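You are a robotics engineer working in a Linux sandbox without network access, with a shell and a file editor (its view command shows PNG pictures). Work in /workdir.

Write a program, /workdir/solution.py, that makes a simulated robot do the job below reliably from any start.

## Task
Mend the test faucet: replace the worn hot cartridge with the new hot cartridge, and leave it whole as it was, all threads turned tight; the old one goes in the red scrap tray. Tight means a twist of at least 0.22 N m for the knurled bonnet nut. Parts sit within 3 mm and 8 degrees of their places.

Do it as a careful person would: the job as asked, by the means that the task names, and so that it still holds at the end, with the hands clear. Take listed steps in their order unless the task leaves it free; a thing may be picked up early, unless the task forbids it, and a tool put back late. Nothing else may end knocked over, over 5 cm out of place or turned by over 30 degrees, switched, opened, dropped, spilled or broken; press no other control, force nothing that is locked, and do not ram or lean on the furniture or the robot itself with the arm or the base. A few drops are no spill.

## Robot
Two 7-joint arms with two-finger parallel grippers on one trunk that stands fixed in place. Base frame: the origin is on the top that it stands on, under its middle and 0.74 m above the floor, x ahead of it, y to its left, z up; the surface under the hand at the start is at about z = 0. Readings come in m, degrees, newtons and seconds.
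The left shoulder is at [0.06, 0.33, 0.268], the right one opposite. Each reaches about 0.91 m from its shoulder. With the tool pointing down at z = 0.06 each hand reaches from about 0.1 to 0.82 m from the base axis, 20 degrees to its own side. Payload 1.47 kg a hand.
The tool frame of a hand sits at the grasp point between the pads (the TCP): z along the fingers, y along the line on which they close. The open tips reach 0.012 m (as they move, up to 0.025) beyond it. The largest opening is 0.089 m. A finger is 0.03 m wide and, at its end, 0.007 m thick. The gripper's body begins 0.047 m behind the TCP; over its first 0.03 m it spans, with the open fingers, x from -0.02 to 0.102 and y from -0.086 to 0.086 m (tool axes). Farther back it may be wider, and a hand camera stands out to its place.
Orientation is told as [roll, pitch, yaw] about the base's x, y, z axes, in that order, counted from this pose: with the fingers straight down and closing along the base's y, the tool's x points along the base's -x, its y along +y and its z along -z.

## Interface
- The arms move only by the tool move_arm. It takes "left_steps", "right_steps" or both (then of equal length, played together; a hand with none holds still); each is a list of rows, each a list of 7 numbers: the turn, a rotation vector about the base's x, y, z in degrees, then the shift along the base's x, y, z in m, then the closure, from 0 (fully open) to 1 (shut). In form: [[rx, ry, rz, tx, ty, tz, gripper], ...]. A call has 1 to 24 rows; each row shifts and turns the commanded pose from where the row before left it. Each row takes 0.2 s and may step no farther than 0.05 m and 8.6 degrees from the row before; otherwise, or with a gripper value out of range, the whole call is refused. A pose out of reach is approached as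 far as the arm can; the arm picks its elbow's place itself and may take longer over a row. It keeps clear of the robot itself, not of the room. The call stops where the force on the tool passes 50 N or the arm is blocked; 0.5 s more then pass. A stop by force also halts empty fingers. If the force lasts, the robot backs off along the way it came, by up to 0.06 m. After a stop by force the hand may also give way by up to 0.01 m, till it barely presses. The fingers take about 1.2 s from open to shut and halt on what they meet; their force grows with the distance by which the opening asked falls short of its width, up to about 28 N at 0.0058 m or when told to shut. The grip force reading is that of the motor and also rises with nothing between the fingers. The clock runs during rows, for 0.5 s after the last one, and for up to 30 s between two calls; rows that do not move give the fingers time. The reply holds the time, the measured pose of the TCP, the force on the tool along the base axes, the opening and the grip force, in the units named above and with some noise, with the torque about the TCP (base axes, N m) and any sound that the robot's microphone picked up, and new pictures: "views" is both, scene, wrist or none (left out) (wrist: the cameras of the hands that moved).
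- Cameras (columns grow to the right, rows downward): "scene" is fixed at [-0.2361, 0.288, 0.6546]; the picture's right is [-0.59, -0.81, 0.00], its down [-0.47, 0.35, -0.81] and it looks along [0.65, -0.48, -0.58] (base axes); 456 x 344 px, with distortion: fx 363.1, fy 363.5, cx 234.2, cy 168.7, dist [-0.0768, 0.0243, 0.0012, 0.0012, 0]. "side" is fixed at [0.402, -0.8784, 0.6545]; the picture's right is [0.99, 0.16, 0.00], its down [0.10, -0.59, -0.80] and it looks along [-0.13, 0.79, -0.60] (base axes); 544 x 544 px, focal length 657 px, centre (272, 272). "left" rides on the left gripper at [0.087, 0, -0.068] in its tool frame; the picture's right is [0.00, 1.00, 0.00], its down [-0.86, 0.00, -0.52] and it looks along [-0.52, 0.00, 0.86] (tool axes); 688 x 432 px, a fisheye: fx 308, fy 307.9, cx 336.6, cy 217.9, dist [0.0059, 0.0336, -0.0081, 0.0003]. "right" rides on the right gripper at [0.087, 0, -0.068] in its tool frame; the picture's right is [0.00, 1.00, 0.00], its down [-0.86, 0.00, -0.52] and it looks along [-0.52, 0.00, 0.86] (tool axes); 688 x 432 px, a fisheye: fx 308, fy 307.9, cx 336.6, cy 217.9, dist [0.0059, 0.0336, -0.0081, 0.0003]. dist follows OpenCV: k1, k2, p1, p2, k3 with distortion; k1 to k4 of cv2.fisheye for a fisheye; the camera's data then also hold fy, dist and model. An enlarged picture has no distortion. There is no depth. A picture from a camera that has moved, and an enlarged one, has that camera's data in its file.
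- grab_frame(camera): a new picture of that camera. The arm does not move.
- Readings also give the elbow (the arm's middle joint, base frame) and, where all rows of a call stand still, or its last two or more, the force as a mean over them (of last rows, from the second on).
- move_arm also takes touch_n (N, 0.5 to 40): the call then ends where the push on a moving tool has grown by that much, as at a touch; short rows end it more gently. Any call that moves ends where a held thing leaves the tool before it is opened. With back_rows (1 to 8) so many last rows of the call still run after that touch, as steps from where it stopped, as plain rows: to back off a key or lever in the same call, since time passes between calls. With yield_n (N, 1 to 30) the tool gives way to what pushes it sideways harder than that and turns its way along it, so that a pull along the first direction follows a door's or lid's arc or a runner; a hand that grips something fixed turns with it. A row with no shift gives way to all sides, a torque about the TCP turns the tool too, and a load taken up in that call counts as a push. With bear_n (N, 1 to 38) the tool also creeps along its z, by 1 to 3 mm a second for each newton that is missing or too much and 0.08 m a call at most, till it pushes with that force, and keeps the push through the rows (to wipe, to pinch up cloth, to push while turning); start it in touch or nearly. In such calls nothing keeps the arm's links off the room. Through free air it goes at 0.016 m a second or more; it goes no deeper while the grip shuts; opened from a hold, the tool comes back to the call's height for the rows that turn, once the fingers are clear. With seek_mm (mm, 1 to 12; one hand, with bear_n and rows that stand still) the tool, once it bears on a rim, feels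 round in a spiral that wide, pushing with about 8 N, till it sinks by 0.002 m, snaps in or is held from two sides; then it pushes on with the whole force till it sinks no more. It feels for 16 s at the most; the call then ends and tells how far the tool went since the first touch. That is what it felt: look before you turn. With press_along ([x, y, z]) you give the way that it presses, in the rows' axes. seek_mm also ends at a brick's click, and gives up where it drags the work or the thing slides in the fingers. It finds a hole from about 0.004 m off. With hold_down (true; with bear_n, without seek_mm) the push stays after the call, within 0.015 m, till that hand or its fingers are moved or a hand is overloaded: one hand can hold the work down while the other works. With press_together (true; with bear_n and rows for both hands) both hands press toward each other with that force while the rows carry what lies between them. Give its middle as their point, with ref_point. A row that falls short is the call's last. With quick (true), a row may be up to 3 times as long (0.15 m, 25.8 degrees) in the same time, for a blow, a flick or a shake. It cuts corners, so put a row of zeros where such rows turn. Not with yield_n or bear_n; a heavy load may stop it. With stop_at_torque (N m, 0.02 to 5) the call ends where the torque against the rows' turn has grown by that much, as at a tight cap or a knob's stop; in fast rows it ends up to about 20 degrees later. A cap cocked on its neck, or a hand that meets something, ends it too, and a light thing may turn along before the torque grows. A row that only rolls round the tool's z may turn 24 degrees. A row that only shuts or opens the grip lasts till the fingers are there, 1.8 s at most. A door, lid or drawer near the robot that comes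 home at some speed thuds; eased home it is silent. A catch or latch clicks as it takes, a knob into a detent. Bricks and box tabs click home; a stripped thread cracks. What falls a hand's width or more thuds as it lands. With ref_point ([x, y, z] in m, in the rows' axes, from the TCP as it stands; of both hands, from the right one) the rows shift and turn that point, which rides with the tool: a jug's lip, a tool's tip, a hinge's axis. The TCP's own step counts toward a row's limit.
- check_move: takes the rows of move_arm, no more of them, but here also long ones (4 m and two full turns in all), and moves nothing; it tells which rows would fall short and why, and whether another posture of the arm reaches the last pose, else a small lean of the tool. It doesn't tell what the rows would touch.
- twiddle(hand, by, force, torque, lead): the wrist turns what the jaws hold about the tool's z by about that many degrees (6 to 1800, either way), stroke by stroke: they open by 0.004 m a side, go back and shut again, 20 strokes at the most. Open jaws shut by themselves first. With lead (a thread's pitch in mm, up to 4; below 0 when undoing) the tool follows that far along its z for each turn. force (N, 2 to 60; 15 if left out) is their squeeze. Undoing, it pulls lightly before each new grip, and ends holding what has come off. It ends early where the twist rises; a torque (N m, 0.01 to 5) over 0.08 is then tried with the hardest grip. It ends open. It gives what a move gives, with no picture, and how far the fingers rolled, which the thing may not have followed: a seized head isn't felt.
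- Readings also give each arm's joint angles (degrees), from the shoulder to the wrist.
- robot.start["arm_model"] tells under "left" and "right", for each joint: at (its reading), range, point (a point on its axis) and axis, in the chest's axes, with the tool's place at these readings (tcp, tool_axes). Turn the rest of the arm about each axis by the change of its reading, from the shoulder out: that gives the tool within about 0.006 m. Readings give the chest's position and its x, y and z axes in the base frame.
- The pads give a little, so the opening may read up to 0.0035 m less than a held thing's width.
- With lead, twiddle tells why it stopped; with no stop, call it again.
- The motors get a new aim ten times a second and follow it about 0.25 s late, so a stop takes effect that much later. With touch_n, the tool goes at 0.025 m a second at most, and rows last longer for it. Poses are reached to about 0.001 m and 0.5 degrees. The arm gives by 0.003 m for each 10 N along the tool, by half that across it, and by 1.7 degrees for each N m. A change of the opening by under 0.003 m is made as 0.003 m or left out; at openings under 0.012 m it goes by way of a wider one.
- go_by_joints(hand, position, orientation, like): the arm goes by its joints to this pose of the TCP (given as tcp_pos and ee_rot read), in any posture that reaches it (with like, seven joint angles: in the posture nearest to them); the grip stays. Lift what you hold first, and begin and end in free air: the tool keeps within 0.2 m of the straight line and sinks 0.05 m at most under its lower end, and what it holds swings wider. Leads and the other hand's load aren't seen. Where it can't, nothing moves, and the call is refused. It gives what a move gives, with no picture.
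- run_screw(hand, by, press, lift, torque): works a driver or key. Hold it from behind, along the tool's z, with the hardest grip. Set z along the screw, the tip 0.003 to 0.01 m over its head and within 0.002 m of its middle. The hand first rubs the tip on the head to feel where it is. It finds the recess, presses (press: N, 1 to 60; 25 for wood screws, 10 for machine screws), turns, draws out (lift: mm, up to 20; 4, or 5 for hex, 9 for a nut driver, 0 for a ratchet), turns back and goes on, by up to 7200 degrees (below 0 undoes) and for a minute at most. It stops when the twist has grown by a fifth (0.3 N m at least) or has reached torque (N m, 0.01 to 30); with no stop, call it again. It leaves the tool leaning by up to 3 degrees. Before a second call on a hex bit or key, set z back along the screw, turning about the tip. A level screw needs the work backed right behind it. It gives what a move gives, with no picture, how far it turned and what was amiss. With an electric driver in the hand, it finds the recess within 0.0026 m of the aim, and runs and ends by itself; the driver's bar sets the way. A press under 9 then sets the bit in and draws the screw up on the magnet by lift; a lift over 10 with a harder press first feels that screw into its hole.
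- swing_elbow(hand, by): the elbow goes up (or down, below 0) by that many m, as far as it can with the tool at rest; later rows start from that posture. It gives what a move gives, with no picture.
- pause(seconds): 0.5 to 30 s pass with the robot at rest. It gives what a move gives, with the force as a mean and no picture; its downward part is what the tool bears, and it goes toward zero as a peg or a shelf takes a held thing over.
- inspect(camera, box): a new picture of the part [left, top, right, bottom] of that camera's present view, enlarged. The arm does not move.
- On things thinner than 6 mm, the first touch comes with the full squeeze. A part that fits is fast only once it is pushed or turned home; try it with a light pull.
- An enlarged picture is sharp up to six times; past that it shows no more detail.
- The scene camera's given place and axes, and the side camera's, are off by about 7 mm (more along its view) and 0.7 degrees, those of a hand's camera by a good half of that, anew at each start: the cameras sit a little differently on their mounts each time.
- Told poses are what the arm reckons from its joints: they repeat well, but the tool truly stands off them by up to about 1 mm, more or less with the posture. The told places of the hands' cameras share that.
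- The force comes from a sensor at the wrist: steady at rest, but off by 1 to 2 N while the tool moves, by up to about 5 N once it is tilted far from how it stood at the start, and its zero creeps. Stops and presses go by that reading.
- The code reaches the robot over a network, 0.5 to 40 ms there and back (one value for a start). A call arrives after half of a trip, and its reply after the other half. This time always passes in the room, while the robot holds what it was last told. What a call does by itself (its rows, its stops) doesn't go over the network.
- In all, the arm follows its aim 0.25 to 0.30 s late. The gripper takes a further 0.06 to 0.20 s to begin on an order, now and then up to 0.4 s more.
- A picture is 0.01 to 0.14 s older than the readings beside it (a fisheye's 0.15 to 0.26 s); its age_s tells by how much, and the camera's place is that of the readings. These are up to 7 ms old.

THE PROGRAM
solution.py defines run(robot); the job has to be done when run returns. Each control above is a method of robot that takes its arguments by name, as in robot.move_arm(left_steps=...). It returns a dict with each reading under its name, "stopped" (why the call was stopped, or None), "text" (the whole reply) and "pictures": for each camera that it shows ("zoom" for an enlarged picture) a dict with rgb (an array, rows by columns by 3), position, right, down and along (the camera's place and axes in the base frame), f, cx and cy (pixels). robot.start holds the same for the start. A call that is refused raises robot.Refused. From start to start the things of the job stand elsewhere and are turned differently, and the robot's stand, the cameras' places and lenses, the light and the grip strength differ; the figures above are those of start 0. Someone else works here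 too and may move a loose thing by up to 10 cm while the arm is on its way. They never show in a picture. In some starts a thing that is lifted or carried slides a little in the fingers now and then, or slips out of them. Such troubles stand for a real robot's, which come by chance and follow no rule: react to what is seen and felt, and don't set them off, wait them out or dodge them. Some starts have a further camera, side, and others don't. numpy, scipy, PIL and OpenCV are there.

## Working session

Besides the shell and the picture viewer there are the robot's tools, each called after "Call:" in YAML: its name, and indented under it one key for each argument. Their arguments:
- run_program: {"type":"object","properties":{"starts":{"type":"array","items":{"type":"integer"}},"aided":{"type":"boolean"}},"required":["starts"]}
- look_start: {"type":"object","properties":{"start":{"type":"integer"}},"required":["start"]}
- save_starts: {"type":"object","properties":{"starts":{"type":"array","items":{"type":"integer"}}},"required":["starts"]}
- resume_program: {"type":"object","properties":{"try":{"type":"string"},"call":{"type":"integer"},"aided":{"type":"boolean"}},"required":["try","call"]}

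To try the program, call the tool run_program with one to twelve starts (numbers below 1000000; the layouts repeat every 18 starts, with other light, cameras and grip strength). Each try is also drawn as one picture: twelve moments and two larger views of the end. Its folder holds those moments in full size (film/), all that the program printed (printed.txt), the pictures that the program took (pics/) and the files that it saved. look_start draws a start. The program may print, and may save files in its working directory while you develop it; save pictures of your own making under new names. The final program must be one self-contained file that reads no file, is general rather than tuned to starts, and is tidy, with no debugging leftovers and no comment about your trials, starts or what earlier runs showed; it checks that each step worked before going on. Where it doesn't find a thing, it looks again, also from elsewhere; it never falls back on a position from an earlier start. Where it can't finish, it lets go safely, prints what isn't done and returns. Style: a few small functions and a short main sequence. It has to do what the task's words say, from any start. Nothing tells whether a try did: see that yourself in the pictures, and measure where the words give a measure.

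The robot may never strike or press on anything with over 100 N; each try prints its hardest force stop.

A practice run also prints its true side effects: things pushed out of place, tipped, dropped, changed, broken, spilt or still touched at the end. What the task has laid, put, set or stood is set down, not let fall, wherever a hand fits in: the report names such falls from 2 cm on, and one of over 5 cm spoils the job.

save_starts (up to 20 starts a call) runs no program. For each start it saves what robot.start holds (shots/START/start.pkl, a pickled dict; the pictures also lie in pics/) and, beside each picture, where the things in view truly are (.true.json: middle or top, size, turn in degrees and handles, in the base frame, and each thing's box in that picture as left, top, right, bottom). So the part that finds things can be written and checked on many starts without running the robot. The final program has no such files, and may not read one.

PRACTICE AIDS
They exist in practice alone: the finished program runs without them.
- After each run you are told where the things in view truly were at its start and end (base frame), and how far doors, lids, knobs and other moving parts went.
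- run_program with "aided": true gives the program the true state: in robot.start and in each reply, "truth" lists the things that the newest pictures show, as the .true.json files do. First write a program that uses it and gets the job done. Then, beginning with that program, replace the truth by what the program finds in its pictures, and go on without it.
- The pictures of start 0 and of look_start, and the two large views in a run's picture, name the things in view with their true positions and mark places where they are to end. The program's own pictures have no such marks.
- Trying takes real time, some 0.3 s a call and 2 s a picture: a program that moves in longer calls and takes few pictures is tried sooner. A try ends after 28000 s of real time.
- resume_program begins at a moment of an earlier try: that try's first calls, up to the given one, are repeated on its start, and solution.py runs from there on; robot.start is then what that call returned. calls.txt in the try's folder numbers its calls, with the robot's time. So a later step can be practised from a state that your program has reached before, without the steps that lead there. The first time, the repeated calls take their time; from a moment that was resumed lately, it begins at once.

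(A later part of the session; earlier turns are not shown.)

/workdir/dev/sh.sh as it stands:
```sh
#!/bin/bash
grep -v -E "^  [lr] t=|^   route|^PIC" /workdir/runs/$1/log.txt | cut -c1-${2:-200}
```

Call:
run_program:
  starts: [1,3,4,5,6,7,8,9,10,11,12,13]
  aided: true

```text
start 1: the program ran to its end; ended at 542 s after 363 calls; force stops 0; side effects: none; picture: runs/018_start1/film.png
truly, at the start (base frame, m): hot cartridge middle [0.257, 0.077, 0.028], turned 86.0 degrees; trim sleeve middle [0.212, -0.042, 0.048], turned -45.0 degrees; trim sleeve middle [0.354, -0.184, 0.048], turned -45.0 degrees; hot knob middle [0.212, -0.042, 0.092], turned -45.0 degrees; cold knob middle [0.354, -0.184, 0.092], turned -45.0 degrees; red scrap tray top [0.439, -0.353, 0.004], turned -45.0 degrees; leaflet middle [0.526, 0.006, 0.133], turned -42.0 degrees; red scrap tray middle [0.439, -0.353, 0.011], turned -45.0 degrees
truly, at the end (base frame, m): hot cartridge middle [0.213, -0.042, 0.062], turned 135.0 degrees; trim sleeve middle [0.213, -0.041, 0.048], turned -44.0 degrees; trim sleeve middle [0.354, -0.184, 0.048], turned -45.0 degrees; hot knob middle [0.212, -0.042, 0.092], turned -45.0 degrees; cold knob middle [0.354, -0.184, 0.092], turned -45.0 degrees; worn hot cartridge middle [0.439, -0.352, 0.032], turned -80.0 degrees; red scrap tray top [0.439, -0.353, 0.004], turned -45.0 degrees; leaflet middle [0.526, 0.006, 0.133], turned -42.0 degrees
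With the trim sleeve: the fingers did not close on it.
The faucet is mended.

start 3: the program ran to its end; ended at 554 s after 359 calls; force stops 0; side effects: none; picture: runs/018_start3/film.png
truly, at the start (base frame, m): hot cartridge middle [0.244, 0.082, 0.028], turned 55.0 degrees; trim sleeve middle [0.283, -0.042, 0.048], turned -45.0 degrees; trim sleeve middle [0.424, -0.184, 0.048], turned -45.0 degrees; hot knob middle [0.283, -0.042, 0.092], turned -45.0 degrees; cold knob middle [0.424, -0.184, 0.092], turned -45.0 degrees; red scrap tray top [0.509, -0.353, 0.004], turned -45.0 degrees; leaflet middle [0.5, 0.022, 0.133], turned -44.0 degrees
truly, at the end (base frame, m): hot cartridge middle [0.284, -0.042, 0.062], turned 135.0 degrees; trim sleeve middle [0.284, -0.042, 0.048], turned -46.0 degrees; trim sleeve middle [0.424, -0.184, 0.048], turned -45.0 degrees; hot knob middle [0.283, -0.042, 0.092], turned -45.0 degrees; cold knob middle [0.424, -0.184, 0.092], turned -45.0 degrees; worn hot cartridge middle [0.511, -0.35, 0.032], turned -78.0 degrees; red scrap tray top [0.509, -0.353, 0.004], turned -45.0 degrees; leaflet middle [0.5, 0.022, 0.133], turned -44.0 degrees; faucet grease tin middle [0.184, 0.495, 0.02], turned -45.0 degrees
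The faucet is mended.

start 4: the program ran to its end; ended at 283 s after 205 calls; force stops 0; side effects: none; picture: runs/018_start4/film.png
truly, at the start (base frame, m): hot cartridge middle [0.158, -0.249, 0.028], turned -60.0 degrees; trim sleeve middle [0.212, 0.028, 0.048], turned -45.0 degrees; trim sleeve middle [0.354, -0.113, 0.048], turned -45.0 degrees; hot knob middle [0.212, 0.028, 0.092], turned -45.0 degrees; cold knob middle [0.354, -0.113, 0.092], turned -45.0 degrees; red scrap tray top [0.439, -0.283, 0.004], turned -45.0 degrees; leaflet middle [0.516, -0.023, 0.133], turned -43.0 degrees; red scrap tray middle [0.439, -0.283, 0.011], turned -45.0 degrees
truly, at the end (base frame, m): hot cartridge middle [0.158, -0.249, 0.028], turned -60.0 degrees; trim sleeve middle [0.283, -0.212, 0.018], turned -90.0 degrees; cold cartridge middle [0.354, -0.113, 0.062], turned -45.0 degrees; trim sleeve middle [0.354, -0.113, 0.048], turned -45.0 degrees; knurled bonnet nut middle [0.323, -0.314, 0.009], turned 96.0 degrees; hot knob middle [0.134, -0.065, 0.016], turned -89.0 degrees; cold knob middle [0.354, -0.113, 0.092], turned -45.0 degrees; worn hot cartridge middle [0.437, -0.284, 0.032], turned -123.0 degrees; red scrap tray top [0.439, -0.283, 0.004], turned -45.0 degrees
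With the bonnet nut: stopped in row 14 (right hand): the held thing left the tool; the commanded pose is now the measured one.
With the new cartridge: the new cartridge is not where it was.
Stopped, as the arm has no clear way there. Not done: fit the new cartridge, fit the bonnet nut, fit the trim sleeve, fit the knob.

start 5: the program ran to its end; ended at 801 s after 577 calls; force stops 0; side effects: none; picture: runs/018_start5/film.png
truly, at the start (base frame, m): hot cartridge middle [0.031, -0.184, 0.028], turned 68.0 degrees; trim sleeve middle [0.27, -0.13, 0.048], turned -90.0 degrees; trim sleeve middle [0.27, -0.33, 0.048], turned -90.0 degrees; hot knob middle [0.27, -0.13, 0.092], turned -90.0 degrees; cold knob middle [0.27, -0.33, 0.092], turned -90.0 degrees; red scrap tray top [0.21, -0.51, 0.004], turned -90.0 degrees; leaflet middle [0.5, -0.362, 0.133], turned -94.0 degrees
truly, at the end (base frame, m): hot cartridge middle [0.187, 0.071, 0.011], turned 144.0 degrees; trim sleeve middle [0.289, 0.01, 0.018], turned -90.0 degrees; trim sleeve middle [0.27, -0.33, 0.048], turned -90.0 degrees; knurled bonnet nut middle [0.36, 0.08, 0.009], turned -90.0 degrees; hot knob middle [0.15, -0.09, 0.016], turned -90.0 degrees; cold knob middle [0.27, -0.33, 0.092], turned -90.0 degrees; worn hot cartridge middle [0.213, -0.509, 0.032], turned -120.0 degrees; red scrap tray top [0.21, -0.51, 0.004], turned -90.0 degrees
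With the new cartridge: the new cartridge is not where it was.
With the new cartridge: the new cartridge is not where it was.
With the new cartridge: stopped in row 16 (right hand): the held thing left the tool; the commanded pose is now the measured one.
With the new cartridge: the fingers met something on their way down.
With the new cartridge: the fingers met something on their way down.
With the new cartridge: the fingers met something on their way down.
With the new cartridge: the fingers met something on their way down.
With the new cartridge: the fingers met something on their way down.
With the new cartridge: the fingers met something on their way down.
With the new cartridge: the fingers met something on their way down.
With the new cartridge: the fingers met something on their way down.
With the new cartridge: the fingers met something on their way down.
Stopped, as the new cartridge would not go to its place. Not done: fit the new cartridge, fit the bonnet nut, fit the trim sleeve, fit the knob.

start 6: the program ran to its end; ended at 472 s after 317 calls; force stops 0; side effects: none; picture: runs/018_start6/film.png
truly, at the start (base frame, m): hot cartridge middle [0.175, 0.115, 0.028], turned 110.0 degrees; trim sleeve middle [0.247, -0.007, 0.048], turned -45.0 degrees; trim sleeve middle [0.389, -0.148, 0.048], turned -45.0 degrees; hot knob middle [0.247, -0.007, 0.092], turned -45.0 degrees; cold knob middle [0.389, -0.148, 0.092], turned -45.0 degrees; red scrap tray top [0.474, -0.318, 0.004], turned -45.0 degrees; leaflet middle [0.526, 0.109, 0.133], turned -52.0 degrees; red scrap tray middle [0.474, -0.318, 0.011], turned -45.0 degrees
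truly, at the end (base frame, m): hot cartridge middle [0.248, -0.007, 0.062], turned 135.0 degrees; trim sleeve middle [0.248, -0.007, 0.048], turned -44.0 degrees; trim sleeve middle [0.389, -0.148, 0.048], turned -45.0 degrees; hot knob middle [0.247, -0.007, 0.092], turned -45.0 degrees; cold knob middle [0.389, -0.148, 0.092], turned -45.0 degrees; worn hot cartridge middle [0.471, -0.318, 0.032], turned -90.0 degrees; red scrap tray top [0.474, -0.318, 0.004], turned -45.0 degrees; leaflet middle [0.526, 0.109, 0.133], turned -52.0 degrees
The faucet is mended.

start 7: the program ran to its end; ended at 219 s after 146 calls; force stops 0; side effects: none; picture: runs/018_start7/film.png
truly, at the start (base frame, m): hot cartridge middle [0.088, -0.22, 0.028], turned 66.0 degrees; trim sleeve middle [0.27, -0.13, 0.048], turned -90.0 degrees; trim sleeve middle [0.27, -0.33, 0.048], turned -90.0 degrees; hot knob middle [0.27, -0.13, 0.092], turned -90.0 degrees; cold knob middle [0.27, -0.33, 0.092], turned -90.0 degrees; red scrap tray top [0.21, -0.51, 0.004], turned -90.0 degrees; leaflet middle [0.472, -0.332, 0.133], turned -95.0 degrees; red scrap tray middle [0.21, -0.51, 0.011], turned -90.0 degrees
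truly, at the end (base frame, m): hot cartridge middle [0.088, -0.22, 0.028], turned 66.0 degrees; trim sleeve middle [0.27, -0.13, 0.048], turned -90.0 degrees; trim sleeve middle [0.27, -0.33, 0.048], turned -90.0 degrees; hot knob middle [0.27, -0.13, 0.092], turned -90.0 degrees; cold knob middle [0.27, -0.33, 0.092], turned -90.0 degrees; worn hot cartridge middle [0.27, -0.13, 0.062], turned -90.0 degrees; red scrap tray top [0.21, -0.51, 0.004], turned -90.0 degrees
Nothing is done: the new cartridge is nowhere to be seen.

start 8: the program ran to its end; ended at 368 s after 245 calls; force stops 0; side effects: none; picture: runs/018_start8/film.png
truly, at the start (base frame, m): hot cartridge middle [0.096, -0.204, 0.028], turned 9.0 degrees; trim sleeve middle [0.177, -0.007, 0.048], turned -45.0 degrees; trim sleeve middle [0.318, -0.148, 0.048], turned -45.0 degrees; hot knob middle [0.177, -0.007, 0.092], turned -45.0 degrees; cold knob middle [0.318, -0.148, 0.092], turned -45.0 degrees; red scrap tray top [0.403, -0.318, 0.004], turned -45.0 degrees; leaflet middle [0.493, 0.03, 0.133], turned -41.0 degrees; red scrap tray middle [0.403, -0.318, 0.011], turned -45.0 degrees
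truly, at the end (base frame, m): hot cartridge middle [-0.106, 0.093, 0.028], turned -45.0 degrees; trim sleeve middle [-0.114, -0.14, 0.018], turned -150.0 degrees; trim sleeve middle [0.318, -0.148, 0.048], turned -45.0 degrees; knurled bonnet nut middle [0.527, -0.269, 0.009], turned -43.0 degrees; hot knob middle [0.467, -0.187, 0.016], turned -60.0 degrees; cold knob middle [0.318, -0.148, 0.092], turned -45.0 degrees; worn hot cartridge middle [0.403, -0.315, 0.032], turned -53.0 degrees; red scrap tray top [0.403, -0.318, 0.004], turned -45.0 degrees
With the bonnet nut: the arm has no clear way there.
With the bonnet nut: stopped in row 23 (right hand): the held thing left the tool; the commanded pose is now the measured one.
With the new cartridge: the arm has no clear way there.
Stopped, as the new cartridge is nowhere to be seen. Not done: fit the new cartridge, fit the bonnet nut, fit the trim sleeve, fit the knob.

start 9: the program ran to its end; ended at 444 s after 307 calls; force stops 0; side effects: none; picture: runs/018_start9/film.png
truly, at the start (base frame, m): hot cartridge middle [0.439, 0.314, 0.028], turned -169.0 degrees; trim sleeve middle [0.453, 0.212, 0.048], turned -135.0 degrees; trim sleeve middle [0.311, 0.071, 0.048], turned -135.0 degrees; hot knob middle [0.453, 0.212, 0.092], turned -135.0 degrees; cold knob middle [0.311, 0.071, 0.092], turned -135.0 degrees; red scrap tray top [0.141, -0.014, 0.004], turned -135.0 degrees; leaflet middle [0.613, -0.02, 0.133], turned -140.0 degrees
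truly, at the end (base frame, m): hot cartridge middle [0.453, 0.212, 0.062], turned -135.0 degrees; trim sleeve middle [0.451, 0.212, 0.048], turned -134.0 degrees; trim sleeve middle [0.311, 0.071, 0.048], turned -135.0 degrees; hot knob middle [0.453, 0.212, 0.092], turned -135.0 degrees; cold knob middle [0.311, 0.071, 0.092], turned -135.0 degrees; worn hot cartridge middle [0.142, -0.013, 0.032], turned -150.0 degrees; red scrap tray top [0.141, -0.014, 0.004], turned -135.0 degrees; leaflet middle [0.613, -0.02, 0.133], turned -140.0 degrees
The faucet is mended.

start 10: the program ran to its end; ended at 962 s after 760 calls; force stops 0; side effects: none; picture: runs/018_start10/film.png
truly, at the start (base frame, m): hot cartridge middle [0.156, -0.254, 0.028], turned -19.0 degrees; trim sleeve middle [0.247, -0.007, 0.048], turned -45.0 degrees; trim sleeve middle [0.389, -0.148, 0.048], turned -45.0 degrees; hot knob middle [0.247, -0.007, 0.092], turned -45.0 degrees; cold knob middle [0.389, -0.148, 0.092], turned -45.0 degrees; red scrap tray top [0.474, -0.318, 0.004], turned -45.0 degrees; leaflet middle [0.493, 0.06, 0.133], turned -36.0 degrees
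truly, at the end (base frame, m): hot cartridge middle [0.156, -0.254, 0.028], turned -19.0 degrees; trim sleeve middle [0.163, 0.092, 0.018], turned -60.0 degrees; trim sleeve middle [0.389, -0.148, 0.048], turned -45.0 degrees; knurled bonnet nut middle [0.309, -0.241, 0.009], turned 48.0 degrees; hot knob middle [0.161, -0.094, 0.016], turned 0.0 degrees; cold knob middle [0.389, -0.148, 0.092], turned -45.0 degrees; worn hot cartridge middle [0.474, -0.315, 0.032], turned -89.0 degrees; red scrap tray top [0.474, -0.318, 0.004], turned -45.0 degrees; leaflet middle [0.493, 0.06, 0.133], turned -36.0 degrees
With the new cartridge: the new cartridge is not where it was.
With the new cartridge: the new cartridge is not where it was.
With the new cartridge: the new cartridge is not where it was.
With the new cartridge: the new cartridge is not where it was.
With the new cartridge: the new cartridge is not where it was.
With the new cartridge: the new cartridge is not where it was.
With the new cartridge: the new cartridge is not where it was.
With the new cartridge: the new cartridge is not where it was.
With the new cartridge: the new cartridge is not where it was.
With the new cartridge: the new cartridge is not where it was.
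With the new cartridge: the new cartridge is not where it was.
With the new cartridge: the new cartridge is not where it was.
Stopped, as the new cartridge would not go to its place. Not done: fit the new cartridge, fit the bonnet nut, fit the trim sleeve, fit the knob.

start 11: the program ran to its end; ended at 466 s after 321 calls; force stops 0; side effects: none; picture: runs/018_start11/film.png
truly, at the start (base frame, m): hot cartridge middle [0.503, 0.462, 0.028], turned 55.0 degrees; trim sleeve middle [0.453, 0.212, 0.048], turned -135.0 degrees; trim sleeve middle [0.311, 0.071, 0.048], turned -135.0 degrees; hot knob middle [0.453, 0.212, 0.092], turned -135.0 degrees; cold knob middle [0.311, 0.071, 0.092], turned -135.0 degrees; red scrap tray top [0.141, -0.014, 0.004], turned -135.0 degrees; leaflet middle [0.573, -0.053, 0.133], turned -132.0 degrees
truly, at the end (base frame, m): hot cartridge middle [0.453, 0.212, 0.062], turned 45.0 degrees; trim sleeve middle [0.453, 0.214, 0.048], turned -134.0 degrees; trim sleeve middle [0.311, 0.071, 0.048], turned -135.0 degrees; hot knob middle [0.453, 0.212, 0.092], turned -136.0 degrees; cold knob middle [0.311, 0.071, 0.092], turned -135.0 degrees; worn hot cartridge middle [0.141, -0.015, 0.032], turned -150.0 degrees; red scrap tray top [0.141, -0.014, 0.004], turned -135.0 degrees; leaflet middle [0.573, -0.053, 0.133], turned -132.0 degrees
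The faucet is mended.

start 12: the program ran to its end; ended at 647 s after 423 calls; force stops 0; side effects: none; picture: runs/018_start12/film.png
truly, at the start (base frame, m): hot cartridge middle [0.271, -0.248, 0.028], turned 152.0 degrees; trim sleeve middle [0.212, -0.042, 0.048], turned -45.0 degrees; trim sleeve middle [0.354, -0.184, 0.048], turned -45.0 degrees; hot knob middle [0.212, -0.042, 0.092], turned -45.0 degrees; cold knob middle [0.354, -0.184, 0.092], turned -45.0 degrees; red scrap tray top [0.439, -0.353, 0.004], turned -45.0 degrees; leaflet middle [0.54, -0.024, 0.133], turned -48.0 degrees; red scrap tray middle [0.439, -0.353, 0.011], turned -45.0 degrees
truly, at the end (base frame, m): hot cartridge middle [0.211, -0.043, 0.062], turned -46.0 degrees; trim sleeve middle [0.212, -0.042, 0.048], turned -45.0 degrees; trim sleeve middle [0.354, -0.184, 0.048], turned -45.0 degrees; hot knob middle [0.212, -0.042, 0.092], turned -45.0 degrees; cold knob middle [0.354, -0.184, 0.092], turned -45.0 degrees; worn hot cartridge middle [0.44, -0.351, 0.032], turned -90.0 degrees; red scrap tray top [0.439, -0.353, 0.004], turned -45.0 degrees; leaflet middle [0.54, -0.023, 0.133], turned -48.0 degrees
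With the trim sleeve: stopped in row 17 (right hand): the held thing left the tool; the commanded pose is now the measured one.
The faucet is mended.

start 13: the program ran to its end; ended at 471 s after 314 calls; force stops 0; side effects: none; picture: runs/018_start13/film.png
truly, at the start (base frame, m): hot cartridge middle [0.177, -0.101, 0.028], turned 37.0 degrees; trim sleeve middle [0.283, -0.042, 0.048], turned -45.0 degrees; trim sleeve middle [0.424, -0.184, 0.048], turned -45.0 degrees; hot knob middle [0.283, -0.042, 0.092], turned -45.0 degrees; cold knob middle [0.424, -0.184, 0.092], turned -45.0 degrees; red scrap tray top [0.509, -0.353, 0.004], turned -45.0 degrees; leaflet middle [0.583, -0.051, 0.133], turned -55.0 degrees; red scrap tray middle [0.509, -0.353, 0.011], turned -45.0 degrees
truly, at the end (base frame, m): hot cartridge middle [0.283, -0.042, 0.062], turned -43.0 degrees; trim sleeve middle [0.282, -0.042, 0.048], turned -45.0 degrees; trim sleeve middle [0.424, -0.184, 0.048], turned -45.0 degrees; hot knob middle [0.283, -0.042, 0.092], turned -45.0 degrees; cold knob middle [0.424, -0.184, 0.092], turned -45.0 degrees; worn hot cartridge middle [0.506, -0.353, 0.032], turned -89.0 degrees; red scrap tray top [0.509, -0.353, 0.004], turned -45.0 degrees; leaflet middle [0.583, -0.051, 0.133], turned -55.0 degrees; faucet grease tin middle [0.184, 0.495, 0.02], turned -45.0 degrees
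The faucet is mended.
```

```bash
cd /workdir; for s in 4 7 10 8; do echo "=== $s"; dev/sh.sh 018_start$s 230 | grep -v -E "^(faucet|TWIST)" | awk -v s=$s '{n++} (s==10 && n>32){next} (s==7 && n>24){next} {print}'; done
```

```text
=== 4
cal 7 rms 1.43 [-2.1 -4.8  8.2] [0.49 0.63 0.13]
room [0.2114 0.0277 0.    ] -45.13284604273548 leaflet [0.252 0.078 0.   ] tray [ 0.3694 -0.0583  0.    ] bare 1108
shaped [([-0.156, -0.078, 0.0], 0.21), ([0.154, -0.23, 0.0], 0.19), ([0.174, 0.068, 0.0], 0.18), ([0.104, 0.066, 0.0], 0.17)]
FIT new cartridge score 0.31 [-165.5  -82.4   29.7] axis [-0.33  0.22  0.92] mark was 0 err [-121.7  335.9    1.7] yaw -60.0 tilt 0
STEP take off the knob
FIT knob score 0.51 [-1.   0.3 91.8] axis [0. 0. 1.] mark was -45 err [-1.1  0.6 -0.2] yaw -45.0 tilt 0
FIT knob score 0.64 [  10.7 -119.4   15.5] axis [0. 0. 1.] mark was -90 err [ 0.4  0.9 -0.5] yaw -89.0 tilt 0
STEP take off the trim sleeve
FIT trim sleeve score 0.56 [ 0.2  0.2 46.3] axis [0. 0. 1.] mark was -45 err [-0.3 -0.4 -1.7] yaw -45.0 tilt 0
FIT trim sleeve score 0.63 [ 219.8 -118.8   17.5] axis [0. 0. 1.] mark was -90 err [-0.7  0.1 -0.5] yaw -90.0 tilt 0
STEP take off the bonnet nut
FIT bonnet nut score 0.51 [ 0.7  0.4 49.6] axis [0. 0. 1.] mark was -45 err [ 0.2 -0.5 -1.4] yaw -45.0 tilt 0
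TROUBLE bonnet nut stopped in row 14 (right hand): the held thing left the tool; the commanded pose is now the measured one
FIT bonnet nut score 0.60 [ 320.7 -162.     8.5] axis [0. 0. 1.] mark was 165 err [-0.2  0.1 -0.5] yaw 96.0 tilt 0
STEP scrap the worn cartridge
FIT worn cartridge score 0.34 [ 0.2  0.1 60.3] axis [0. 0. 1.] mark was -45 err [-0.4 -0.4 -1.7] yaw -45.0 tilt 0
FIT worn cartridge score 0.49 [379.9 -61.3  32. ] axis [0. 0. 1.] mark was -121 err [-1.  -0.9  0. ] yaw -123.0 tilt 0
STEP fit the new cartridge
FIT new cartridge score 0.15 [-174.4  -83.1   29.7] axis [-0.33  0.22  0.92] mark was -15 err [-128.5  341.7    1.7] yaw -60.0 tilt 0
TROUBLE new cartridge the new cartridge is not where it was
FIT new cartridge score 0.18 [-168.9  -74.5   24.6] axis [0.2  0.31 0.93] mark was -15 err [-118.6  343.8   -3.4] yaw -60.0 tilt 0
   check: right hand would fall short: row 3, 4, 5, 6, 7, 8, 9 (row 3: the arm would meet the other arm; short by 0.023 m and 0.0 degrees; another posture of the arm reaches the last pose)
   check: right hand would fall short: row 3, 4, 5, 6, 7, 8, 9 (row 3: the arm would meet the other arm; short by 0.023 m and 0.0 degrees; another posture of the arm reaches the last pose)
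   check: right hand would fall short: row 3, 4, 5, 6, 7, 8, 9, 10, 11, 12, 13, 14, 15, 16, 17, 18, 19, 20, 21, 22, 23, 24 (row 3: the arm would meet the other arm; short by 0.02 m and 0.0 degrees; another post
   check: right hand would fall short: row 3, 4, 5, 6, 7, 8, 9, 10, 11, 12, 13, 14, 15, 16, 17, 18, 19, 20, 21, 22, 23, 24 (row 3: the arm would meet the other arm; short by 0.02 m and 0.0 degrees; another post
   no way {'ranked': 1, 'forearm': 0, 'check': 4, 'j[7]': 4} [  0.0363   0.0869   0.13   255.       0.    ] [ 48.5  -2.5  44.7 136.4   2.   45.3  16.9]
Traceback (most recent call last):
  File "solution.py", line 1084, in run
    fitter.bring(*steps[0][1:])
    ~~~~~~~~~~~~^^^^^^^^^^^^^^^
  File "solution.py", line 803, in bring
    self.scout.find(part)
    ~~~~~~~~~~~~~~~^^^^^^
  File "solution.py", line 766, in find
    for spot in self.places_to_look(part):
                ~~~~~~~~~~~~~~~~~~~^^^^^^
  File "solution.py", line 759, in places_to_look
    yield from self.likely(part, self.survey(), self.first_views)
                                 ~~~~~~~~~~~^^
  File "solution.py", line 649, in survey
    options[:] = [(0, arm.travel(options))]
                      ~~~~~~~~~~^^^^^^^^^
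  File "solution.py", line 307, in travel
    raise Trouble("the arm has no clear way there")
<run_path>.Trouble: the arm has no clear way there

=== 7
cal 7 rms 0.58 [-2.  -3.5  5. ] [-0.46  0.05  0.01]
room [ 0.2691 -0.13    0.    ] -89.99122026198035 leaflet [0.192 0.108 0.   ] tray [ 0.3769 -0.0582  0.    ] bare 1026
shaped [([0.09, -0.182, 0.0], 0.22), ([-0.158, -0.08, 0.0], 0.2), ([-0.066, -0.018, 0.0], 0.15), ([-0.174, -0.396, 0.0], 0.12)]
   no way {'ranked': 6} [  0.274  -0.122   0.33  109.185   0.   ] [ 30.1 -36.4   9.9 131.8   5.9  84.3 108.3]
FIT new cartridge score 0.17 [-137.1  -61.9   19.9] axis [ 0.13 -0.13  0.98] mark was 0 err [119.2 227.   -8.1] yaw 66.0 tilt 0
FIT new cartridge score 0.19 [-70.9 -23.9  21.7] axis [0.32 0.28 0.9 ] mark was 0 err [157.2 160.8  -6.3] yaw 66.0 tilt 0
   no way {'ranked': 0} [  0.2511  -0.064    0.13   315.       0.    ] [ 58.  -19.5  -3.8 154.   -2.   45.6 -79. ]
shaped [([0.156, 0.058, 0.0], 0.11), ([-0.058, 0.358, 0.0], 0.1), ([-0.018, -0.286, 0.0], 0.1), ([0.142, -0.256, 0.0], 0.1)]
FIT new cartridge score 0.09 [166.9  45.4  58. ] axis [0. 0. 1.] mark was 0 err [226.6 -76.9  30. ] yaw 66.0 tilt 0
   no way {'ranked': 0} [  0.3271  -0.286    0.13   180.       0.    ] [ 12.7 -32.8  -4.  163.6  -2.8  49.3  11.4]
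shaped [([0.09, -0.182, 0.0], 0.19), ([-0.148, -0.076, 0.0], 0.12), ([-0.18, -0.34, 0.0], 0.11), ([-0.112, 0.014, 0.0], 0.1)]
   no way {'ranked': 6} [  0.2692  -0.48     0.3    105.       0.    ] [-52.3 -45.3  11.4 141.5   8.1  83.3  29.8]
FIT new cartridge score 0.17 [-136.2  -61.3   22.1] axis [ 0.14 -0.14  0.98] mark was 0 err [119.8 226.1  -5.9] yaw 66.0 tilt 0
   check: right hand would fall short: row 23, 24 (row 23: the arm would meet the robot's body; short by 0.02 m and 0.0 degrees; no clear posture reaches the last pose from here; it does with the tool turned by
shaped [([0.092, -0.182, 0.0], 0.14), ([-0.204, -0.19, 0.0], 0.1), ([-0.004, 0.066, 0.0], 0.09), ([-0.07, 0.094, 0.0], 0.09)]
   no way {'ranked': 6, 'forearm': 3, 'j[7]': 2} [  0.0691  -0.2301   0.3    420.       0.    ] [ 116.6  -83.1   -9.4  152.   -10.   110.7 -128. ]
FIT new cartridge score 0.04 [-184.6 -218.5   16.3] axis [ 0.88 -0.03  0.48] mark was 0 err [-37.4 274.5 -11.7] yaw 66.0 tilt 0
shaped [([0.09, -0.182, 0.0], 0.19), ([-0.154, -0.076, 0.0], 0.13), ([0.126, -0.064, 0.0], 0.11), ([-0.136, -0.338, 0.0], 0.1)]
   no way {'ranked': 6} [  0.2691  -0.23     0.3    135.       0.    ] [ 38.1 -50.9  -8.5 144.5  -6.8  86.2  78.2]
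FIT new cartridge score 0.13 [-160.3  -69.1   29.3] axis [0.1  0.14 0.99] mark was 0 err [112.  250.2   1.3] yaw 66.0 tilt 0
shaped [([-0.16, -0.08, 0.0], 0.29), ([0.09, -0.182, 0.0], 0.15), ([0.216, -0.304, 0.0], 0.09), ([-0.118, -0.328, 0.0], 0.09)]
FIT new cartridge score 0.15 [-169.5  -83.7   29.7] axis [-0.21  0.17  0.96] mark was 0 err [ 97.4 259.5   1.7] yaw 66.0 tilt 0
   no way {'ranked': 6, 'j[4]': 4, 'j[7]': 13, 'forearm': 10} [  0.1891   0.0299   0.13   360.       0.    ] [  73.1   -8.7   -3.3  143.9   -0.5   44.7 -109.5]
shaped [([-0.16, -0.08, 0.0], 0.25), ([0.09, -0.182, 0.0], 0.15), ([-0.068, -0.03, 0.0], 0.12), ([-0.006, 0.126, 0.0], 0.1)]
=== 10
cal 7 rms 0.58 [3.7 1.8 0.6] [ 0.05 -0.02  0.01]
room [ 0.2475 -0.0072  0.    ] -45.39348473009764 leaflet [0.138 0.126 0.   ] tray [ 0.3757 -0.0585  0.    ] bare 1246
shaped [([0.11, -0.238, 0.0], 0.21), ([-0.156, -0.076, 0.0], 0.17), ([0.132, -0.06, 0.0], 0.13), ([-0.206, -0.236, 0.0], 0.13)]
   no way {'ranked': 24, 'forearm': 16, 'j[7]': 16} [  0.248   -0.014    0.33   124.2207   0.    ] [ 27.4 -25.   25.4 121.8  10.7  81.3 105. ]
FIT new cartridge score 0.29 [-161.3  -76.4   24.2] axis [0.17 0.36 0.92] mark was 0 err [-76.2 308.   -3.8] yaw -19.0 tilt 0
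STEP take off the knob
FIT knob score 0.55 [-0.2  0.5 92.2] axis [0. 0. 1.] mark was -45 err [0.7 0.3 0.2] yaw -45.0 tilt 0
FIT knob score 0.61 [  -0.2 -122.4   15.5] axis [0. 0. 1.] mark was 0 err [-0.8  1.  -0.5] yaw 0.0 tilt 0
STEP take off the trim sleeve
FIT trim sleeve score 0.57 [-0.4  0.7 47.6] axis [0. 0. 1.] mark was -45 err [ 0.8  0.6 -0.4] yaw -45.0 tilt 0
FIT trim sleeve score 0.52 [-130.     9.5   17.5] axis [0. 0. 1.] mark was -60 err [ 0.  -0.  -0.5] yaw -60.0 tilt 0
STEP take off the bonnet nut
FIT bonnet nut score 0.50 [ 0.3 -0.2 50.3] axis [0. 0. 1.] mark was -45 err [ 0.6 -0.6 -0.7] yaw -45.0 tilt 0
FIT bonnet nut score 0.65 [ 209.7 -121.3    8.5] axis [0. 0. 1.] mark was 165 err [-0.5 -0.7 -0.5] yaw 48.0 tilt 0
STEP scrap the worn cartridge
FIT worn cartridge score 0.41 [ 1.6  0.6 59.3] axis [0. 0. 1.] mark was -45 err [ 1.1 -0.8 -2.7] yaw -45.0 tilt 0
FIT worn cartridge score 0.56 [378.9 -55.2  32. ] axis [0. 0. 1.] mark was -87 err [ 0.3 -0.7  0. ] yaw -89.0 tilt 0
STEP fit the new cartridge
FIT new cartridge score 0.15 [-167.6  -65.2   24.2] axis [0.17 0.36 0.92] mark was -31 err [-72.6 320.4  -3.8] yaw -19.0 tilt 0
TROUBLE new cartridge the new cartridge is not where it was
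FIT new cartridge score 0.16 [-164.5  -70.4   29.7] axis [0.23 0.21 0.95] mark was -31 err [-74.1 314.5   1.7] yaw -19.0 tilt 0
changed [([-0.036, 0.02, 0.03], 0.74), ([0.408, -0.064, 0.004], 0.55), ([0.598, 0.1, 0.0], 0.52), ([0.598, -0.05, 0.0], 0.5), ([0.352, -0.05, 0.004], 0.39), ([0.558, -0.048, 0.0], 0.37), ([0.558, 0.096, 0.0], 0.37), ([-0.162, 0.03
shaped [([0.11, -0.238, 0.0], 0.22), ([-0.156, -0.076, 0.0], 0.18), ([0.132, -0.06, 0.0], 0.13), ([-0.264, -0.22, 0.0], 0.13)]
FIT new cartridge score 0.11 [-51.9   7.2  59.2] axis [-0.12 -0.1  -0.99] mark was -31 err [ 60.2 288.8  31.2] yaw -19.0 tilt 0
FIT new cartridge score 0.00 [379.  -55.5  32. ] axis [0. 0. 1.] mark was -31 err [318.2 -62.    4. ] yaw -19.0 tilt 0
FIT new cartridge score 0.00 [378.7 -55.8  32. ] axis [0. 0. 1.] mark was -31 err [317.8 -62.    4. ] yaw -19.0 tilt 0
FIT new cartridge score 0.02 [540.3 -37.9   7.1] axis [ 0.53  0.82 -0.23] mark was -31 err [ 444.  -164.4  -20.9] yaw -19.0 tilt 0
FIT new cartridge score 0.02 [573.  -48.8  11.1] axis [ 0.3   0.95 -0.04] mark was -31 err [ 459.2 -195.4  -16.9] yaw -19.0 tilt 0
FIT new cartridge score 0.02 [590.4  97.2  29.3] axis [-0.1  -0.15 -0.98] mark was -31 err [ 575.3 -105.3    1.3] yaw -19.0 tilt 0
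   no way {'ranked': 24, 'j[4]': 7, 'j[7]': 24, 'forearm': 19, 'conv': 24} [   0.7387   -0.3627    0.13   -180.        0.    ] [ 0.5 49.3 -5.8 60.5  4.8 70.6 -4.9]
FIT new cartridge score 0.31 [-162.5  -76.7   29.7] axis [0.11 0.37 0.92] mark was -31 err [-77.2 308.6   1.7] yaw -19.0 tilt 0
FIT new cartridge score 0.17 [-168.2  -61.9   29.7] axis [0.11 0.37 0.92] mark was -102 err [-70.6 323.    1.7] yaw -19.0 tilt 0
=== 8
cal 7 rms 0.97 [-0.7  0.7  2. ] [0.44 0.14 0.07]
room [ 0.1765 -0.0063  0.    ] -45.071078876821645 leaflet [0.204 0.156 0.   ] tray [ 0.3764 -0.0587  0.    ] bare 1225
shaped [([0.082, -0.196, 0.0], 0.2), ([-0.172, -0.186, 0.0], 0.16), ([0.002, 0.142, 0.0], 0.14), ([-0.232, -0.224, 0.0], 0.13)]
FIT new cartridge score 0.48 [  82.3 -195.7   28. ] axis [0. 0. 1.] mark was 0 err [0.1 1.2 0. ] yaw 9.0 tilt 0
STEP take off the knob
FIT knob score 0.58 [-0.   0.1 93. ] axis [0. 0. 1.] mark was -45 err [-0.5  0.8  1. ] yaw -45.0 tilt 0
FIT knob score 0.70 [332.5  78.7  15.5] axis [0. 0. 1.] mark was -60 err [-0.   0.9 -0.5] yaw -60.0 tilt 0
STEP take off the trim sleeve
FIT trim sleeve score 0.60 [ 0.3  0.1 47.9] axis [0. 0. 1.] mark was -45 err [-0.2  0.6 -0.1] yaw -45.0 tilt 0
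FIT trim sleeve score 0.67 [-110.8 -300.3   17.5] axis [0. 0. 1.] mark was -150 err [-0.4  0.1 -0.5] yaw -150.0 tilt 0
STEP take off the bonnet nut
   no way {'ranked': 5, 'j[7]': 1} [  -0.1145   -0.1403    0.1077 -150.0005    0.3   ] [111.5 -35.3  24.4 167.4  18.7  47.1  88.8]
TROUBLE bonnet nut the arm has no clear way there
FIT bonnet nut score 0.46 [ 0.1  0.  52. ] axis [0. 0. 1.] mark was -45 err [-0.5  0.6  1. ] yaw -45.0 tilt 0
FIT bonnet nut score 0.51 [-0.1 -0.6 51.1] axis [0. 0. 1.] mark was -45 err [-1.1  0.3  0.1] yaw -45.0 tilt 0
TROUBLE bonnet nut stopped in row 23 (right hand): the held thing left the tool; the commanded pose is now the measured one
FIT bonnet nut score 0.66 [432.8  63.5   8.5] axis [0. 0. 1.] mark was 45 err [ 0.1  1.1 -0.5] yaw -43.0 tilt 0
STEP scrap the worn cartridge
FIT worn cartridge score 0.42 [ 2.   0.3 59.7] axis [0. 0. 1.] mark was -45 err [ 1.1 -0.6 -2.3] yaw -45.0 tilt 0
FIT worn cartridge score 0.62 [378.7 -57.1  32. ] axis [0. 0. 1.] mark was -56 err [0.5 0.3 0. ] yaw -53.0 tilt 0
STEP fit the new cartridge
FIT new cartridge score 0.54 [  82.8 -196.    28. ] axis [0. 0. 1.] mark was 9 err [0.1 0.6 0. ] yaw 9.0 tilt 0
   check: right hand would fall short: row 14, 15, 16, 17, 18, 19, 20, 21, 22, 23, 24 (row 14: the arm would meet the other arm; short by 0.022 m and 1.0 degrees; another posture of the arm reaches the last pos
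   check: right hand would fall short: row 18, 19, 20, 21, 22, 23, 24 (row 18: the arm would meet the other arm; short by 0.012 m and 0.0 degrees; no clear posture reaches the last pose from here; it does with 
   check: right hand would fall short: row 19, 20, 21, 22, 23, 24 (row 19: the arm would meet the other arm; short by 0.026 m and 0.0 degrees; no clear posture reaches the last pose from here; it does with the 
   check: right hand would fall short: row 15, 16, 17, 18, 19, 20, 21, 22, 23, 24 (row 15: the arm would meet the other arm; short by 0.004 m and 0.0 degrees; no clear posture reaches the last pose from here; i
   check: right hand would fall short: row 15, 16, 17, 18, 19, 20, 21, 22, 23, 24 (row 15: the arm would meet the other arm; short by 0.016 m and 3.0 degrees; another posture of the arm reaches the last pose)
FIT new cartridge score 0.59 [-270.4 -131.3   28. ] axis [0. 0. 1.] mark was -45 err [-1.5 -0.6  0. ] yaw -45.0 tilt 0
   no way {'ranked': 102, 'forearm': 386} [  -0.0751    0.1106    0.1192 -150.3     -30.1   ] [ 81.8  16.1  14.1 117.7  26.7  62.4  50.3]
TROUBLE new cartridge the arm has no clear way there
   no way {'ranked': 59, 'forearm': 66} [  -0.0751    0.1106    0.16   -150.3     -30.1   ] [ 81.   12.2  14.5 115.6  26.3  67.9  52.5]
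changed [([-0.038, 0.02, 0.03], 0.65), ([0.08, -0.192, 0.0], 0.64), ([-0.262, -0.122, 0.0], 0.46), ([-0.088, -0.264, 0.0], 0.42), ([-0.128, -0.262, 0.0], 0.35), ([0.352, -0.046, 0.004], 0.34), ([0.4, 0.064, 0.0], 0.34), ([0.294, 0
shaped [([-0.172, -0.188, 0.0], 0.16), ([-0.244, -0.216, 0.0], 0.15), ([-0.014, 0.158, 0.0], 0.14), ([-0.21, -0.206, 0.0], 0.14)]
   no way {'ranked': 37} [   0.17     -0.006     0.33   -223.7422    0.    ] [ 40.1 -29.8  23.6 125.3  11.9  82.6 102.8]
   no way {'ranked': 54} [   0.17     -0.006     0.33   -223.7422    0.    ] [ 40.1 -29.8  23.6 125.3  11.9  82.6 102.8]
FIT new cartridge score 0.15 [ -82.2 -280.1   29.3] axis [-0.17  0.06 -0.98] mark was -45 err [  26.  -238.9    1.3] yaw -45.0 tilt 0
   no way {'ranked': 66} [  -0.0726   -0.1305    0.13   -135.        0.    ] [123.  -41.6   0.8 168.7   0.7  53.3  78. ]
   no way {'ranked': 39, 'j[4]': 11, 'forearm': 9} [  -0.0726   -0.1305    0.13   -135.        0.    ] [123.  -41.6   0.8 168.7   0.7  53.3  78. ]
   no way {'ranked': 72, 'j[4]': 9, 'forearm': 26, 'j[7]': 4, 'j[2]': 1} [  -0.0726   -0.1305    0.13   -135.        0.    ] [123.  -41.6   0.8 168.7   0.7  53.3  78. ]
   no way {'ranked': 0} [  -0.0726   -0.1305    0.13   -135.        0.    ] [123.  -41.6   0.8 168.7   0.7  53.3  78. ]
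   no way {'ranked': 0} [  -0.0726   -0.1305    0.13   -135.        0.    ] [123.  -41.6   0.8 168.7   0.7  53.3  78. ]
   no way {'ranked': 60} [  -0.0726   -0.1305    0.13   -135.        0.    ] [123.  -41.6   0.8 168.7   0.7  53.3  78. ]
   no way {'ranked': 0} [  -0.0726   -0.1305    0.13   -135.        0.    ] [123.  -41.6   0.8 168.7   0.7  53.3  78. ]
   no way {'ranked': 72} [  -0.0726   -0.1305    0.13   -135.        0.    ] [123.  -41.6   0.8 168.7   0.7  53.3  78. ]
   no way {'ranked': 24} [  -0.0726   -0.1305    0.13   -135.        0.    ] [123.  -41.6   0.8 168.7   0.7  53.3  78. ]
   no way {'ranked': 24} [  -0.0726   -0.1305    0.13   -135.        0.    ] [123.  -41.6   0.8 168.7   0.7  53.3  78. ]
   no way {'ranked': 20} [  -0.0726   -0.1305    0.13   -135.        0.    ] [123.  -41.6   0.8 168.7   0.7  53.3  78. ]
   no way {'ranked': 24} [  -0.0726   -0.1305    0.13   -135.        0.    ] [123.  -41.6   0.8 168.7   0.7  53.3  78. ]
   no way {'ranked': 0} [  -0.0726   -0.1305    0.13   -135.        0.    ] [123.  -41.6   0.8 168.7   0.7  53.3  78. ]
   no way {'ranked': 24} [  -0.0726   -0.1305    0.13   -135.        0.    ] [123.  -41.6   0.8 168.7   0.7  53.3  78. ]
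Traceback (most recent call last):
  File "solution.py", line 1084, in run
    fitter.bring(*steps[0][1:])
    ~~~~~~~~~~~~^^^^^^^^^^^^^^^
  File "solution.py", line 803, in bring
    self.scout.find(part)
    ~~~~~~~~~~~~~~~^^^^^^
  File "solution.py", line 770, in find
    raise Trouble(f"the {part.name} is nowhere to be seen")
<run_path>.Trouble: the new cartridge is nowhere to be seen
```

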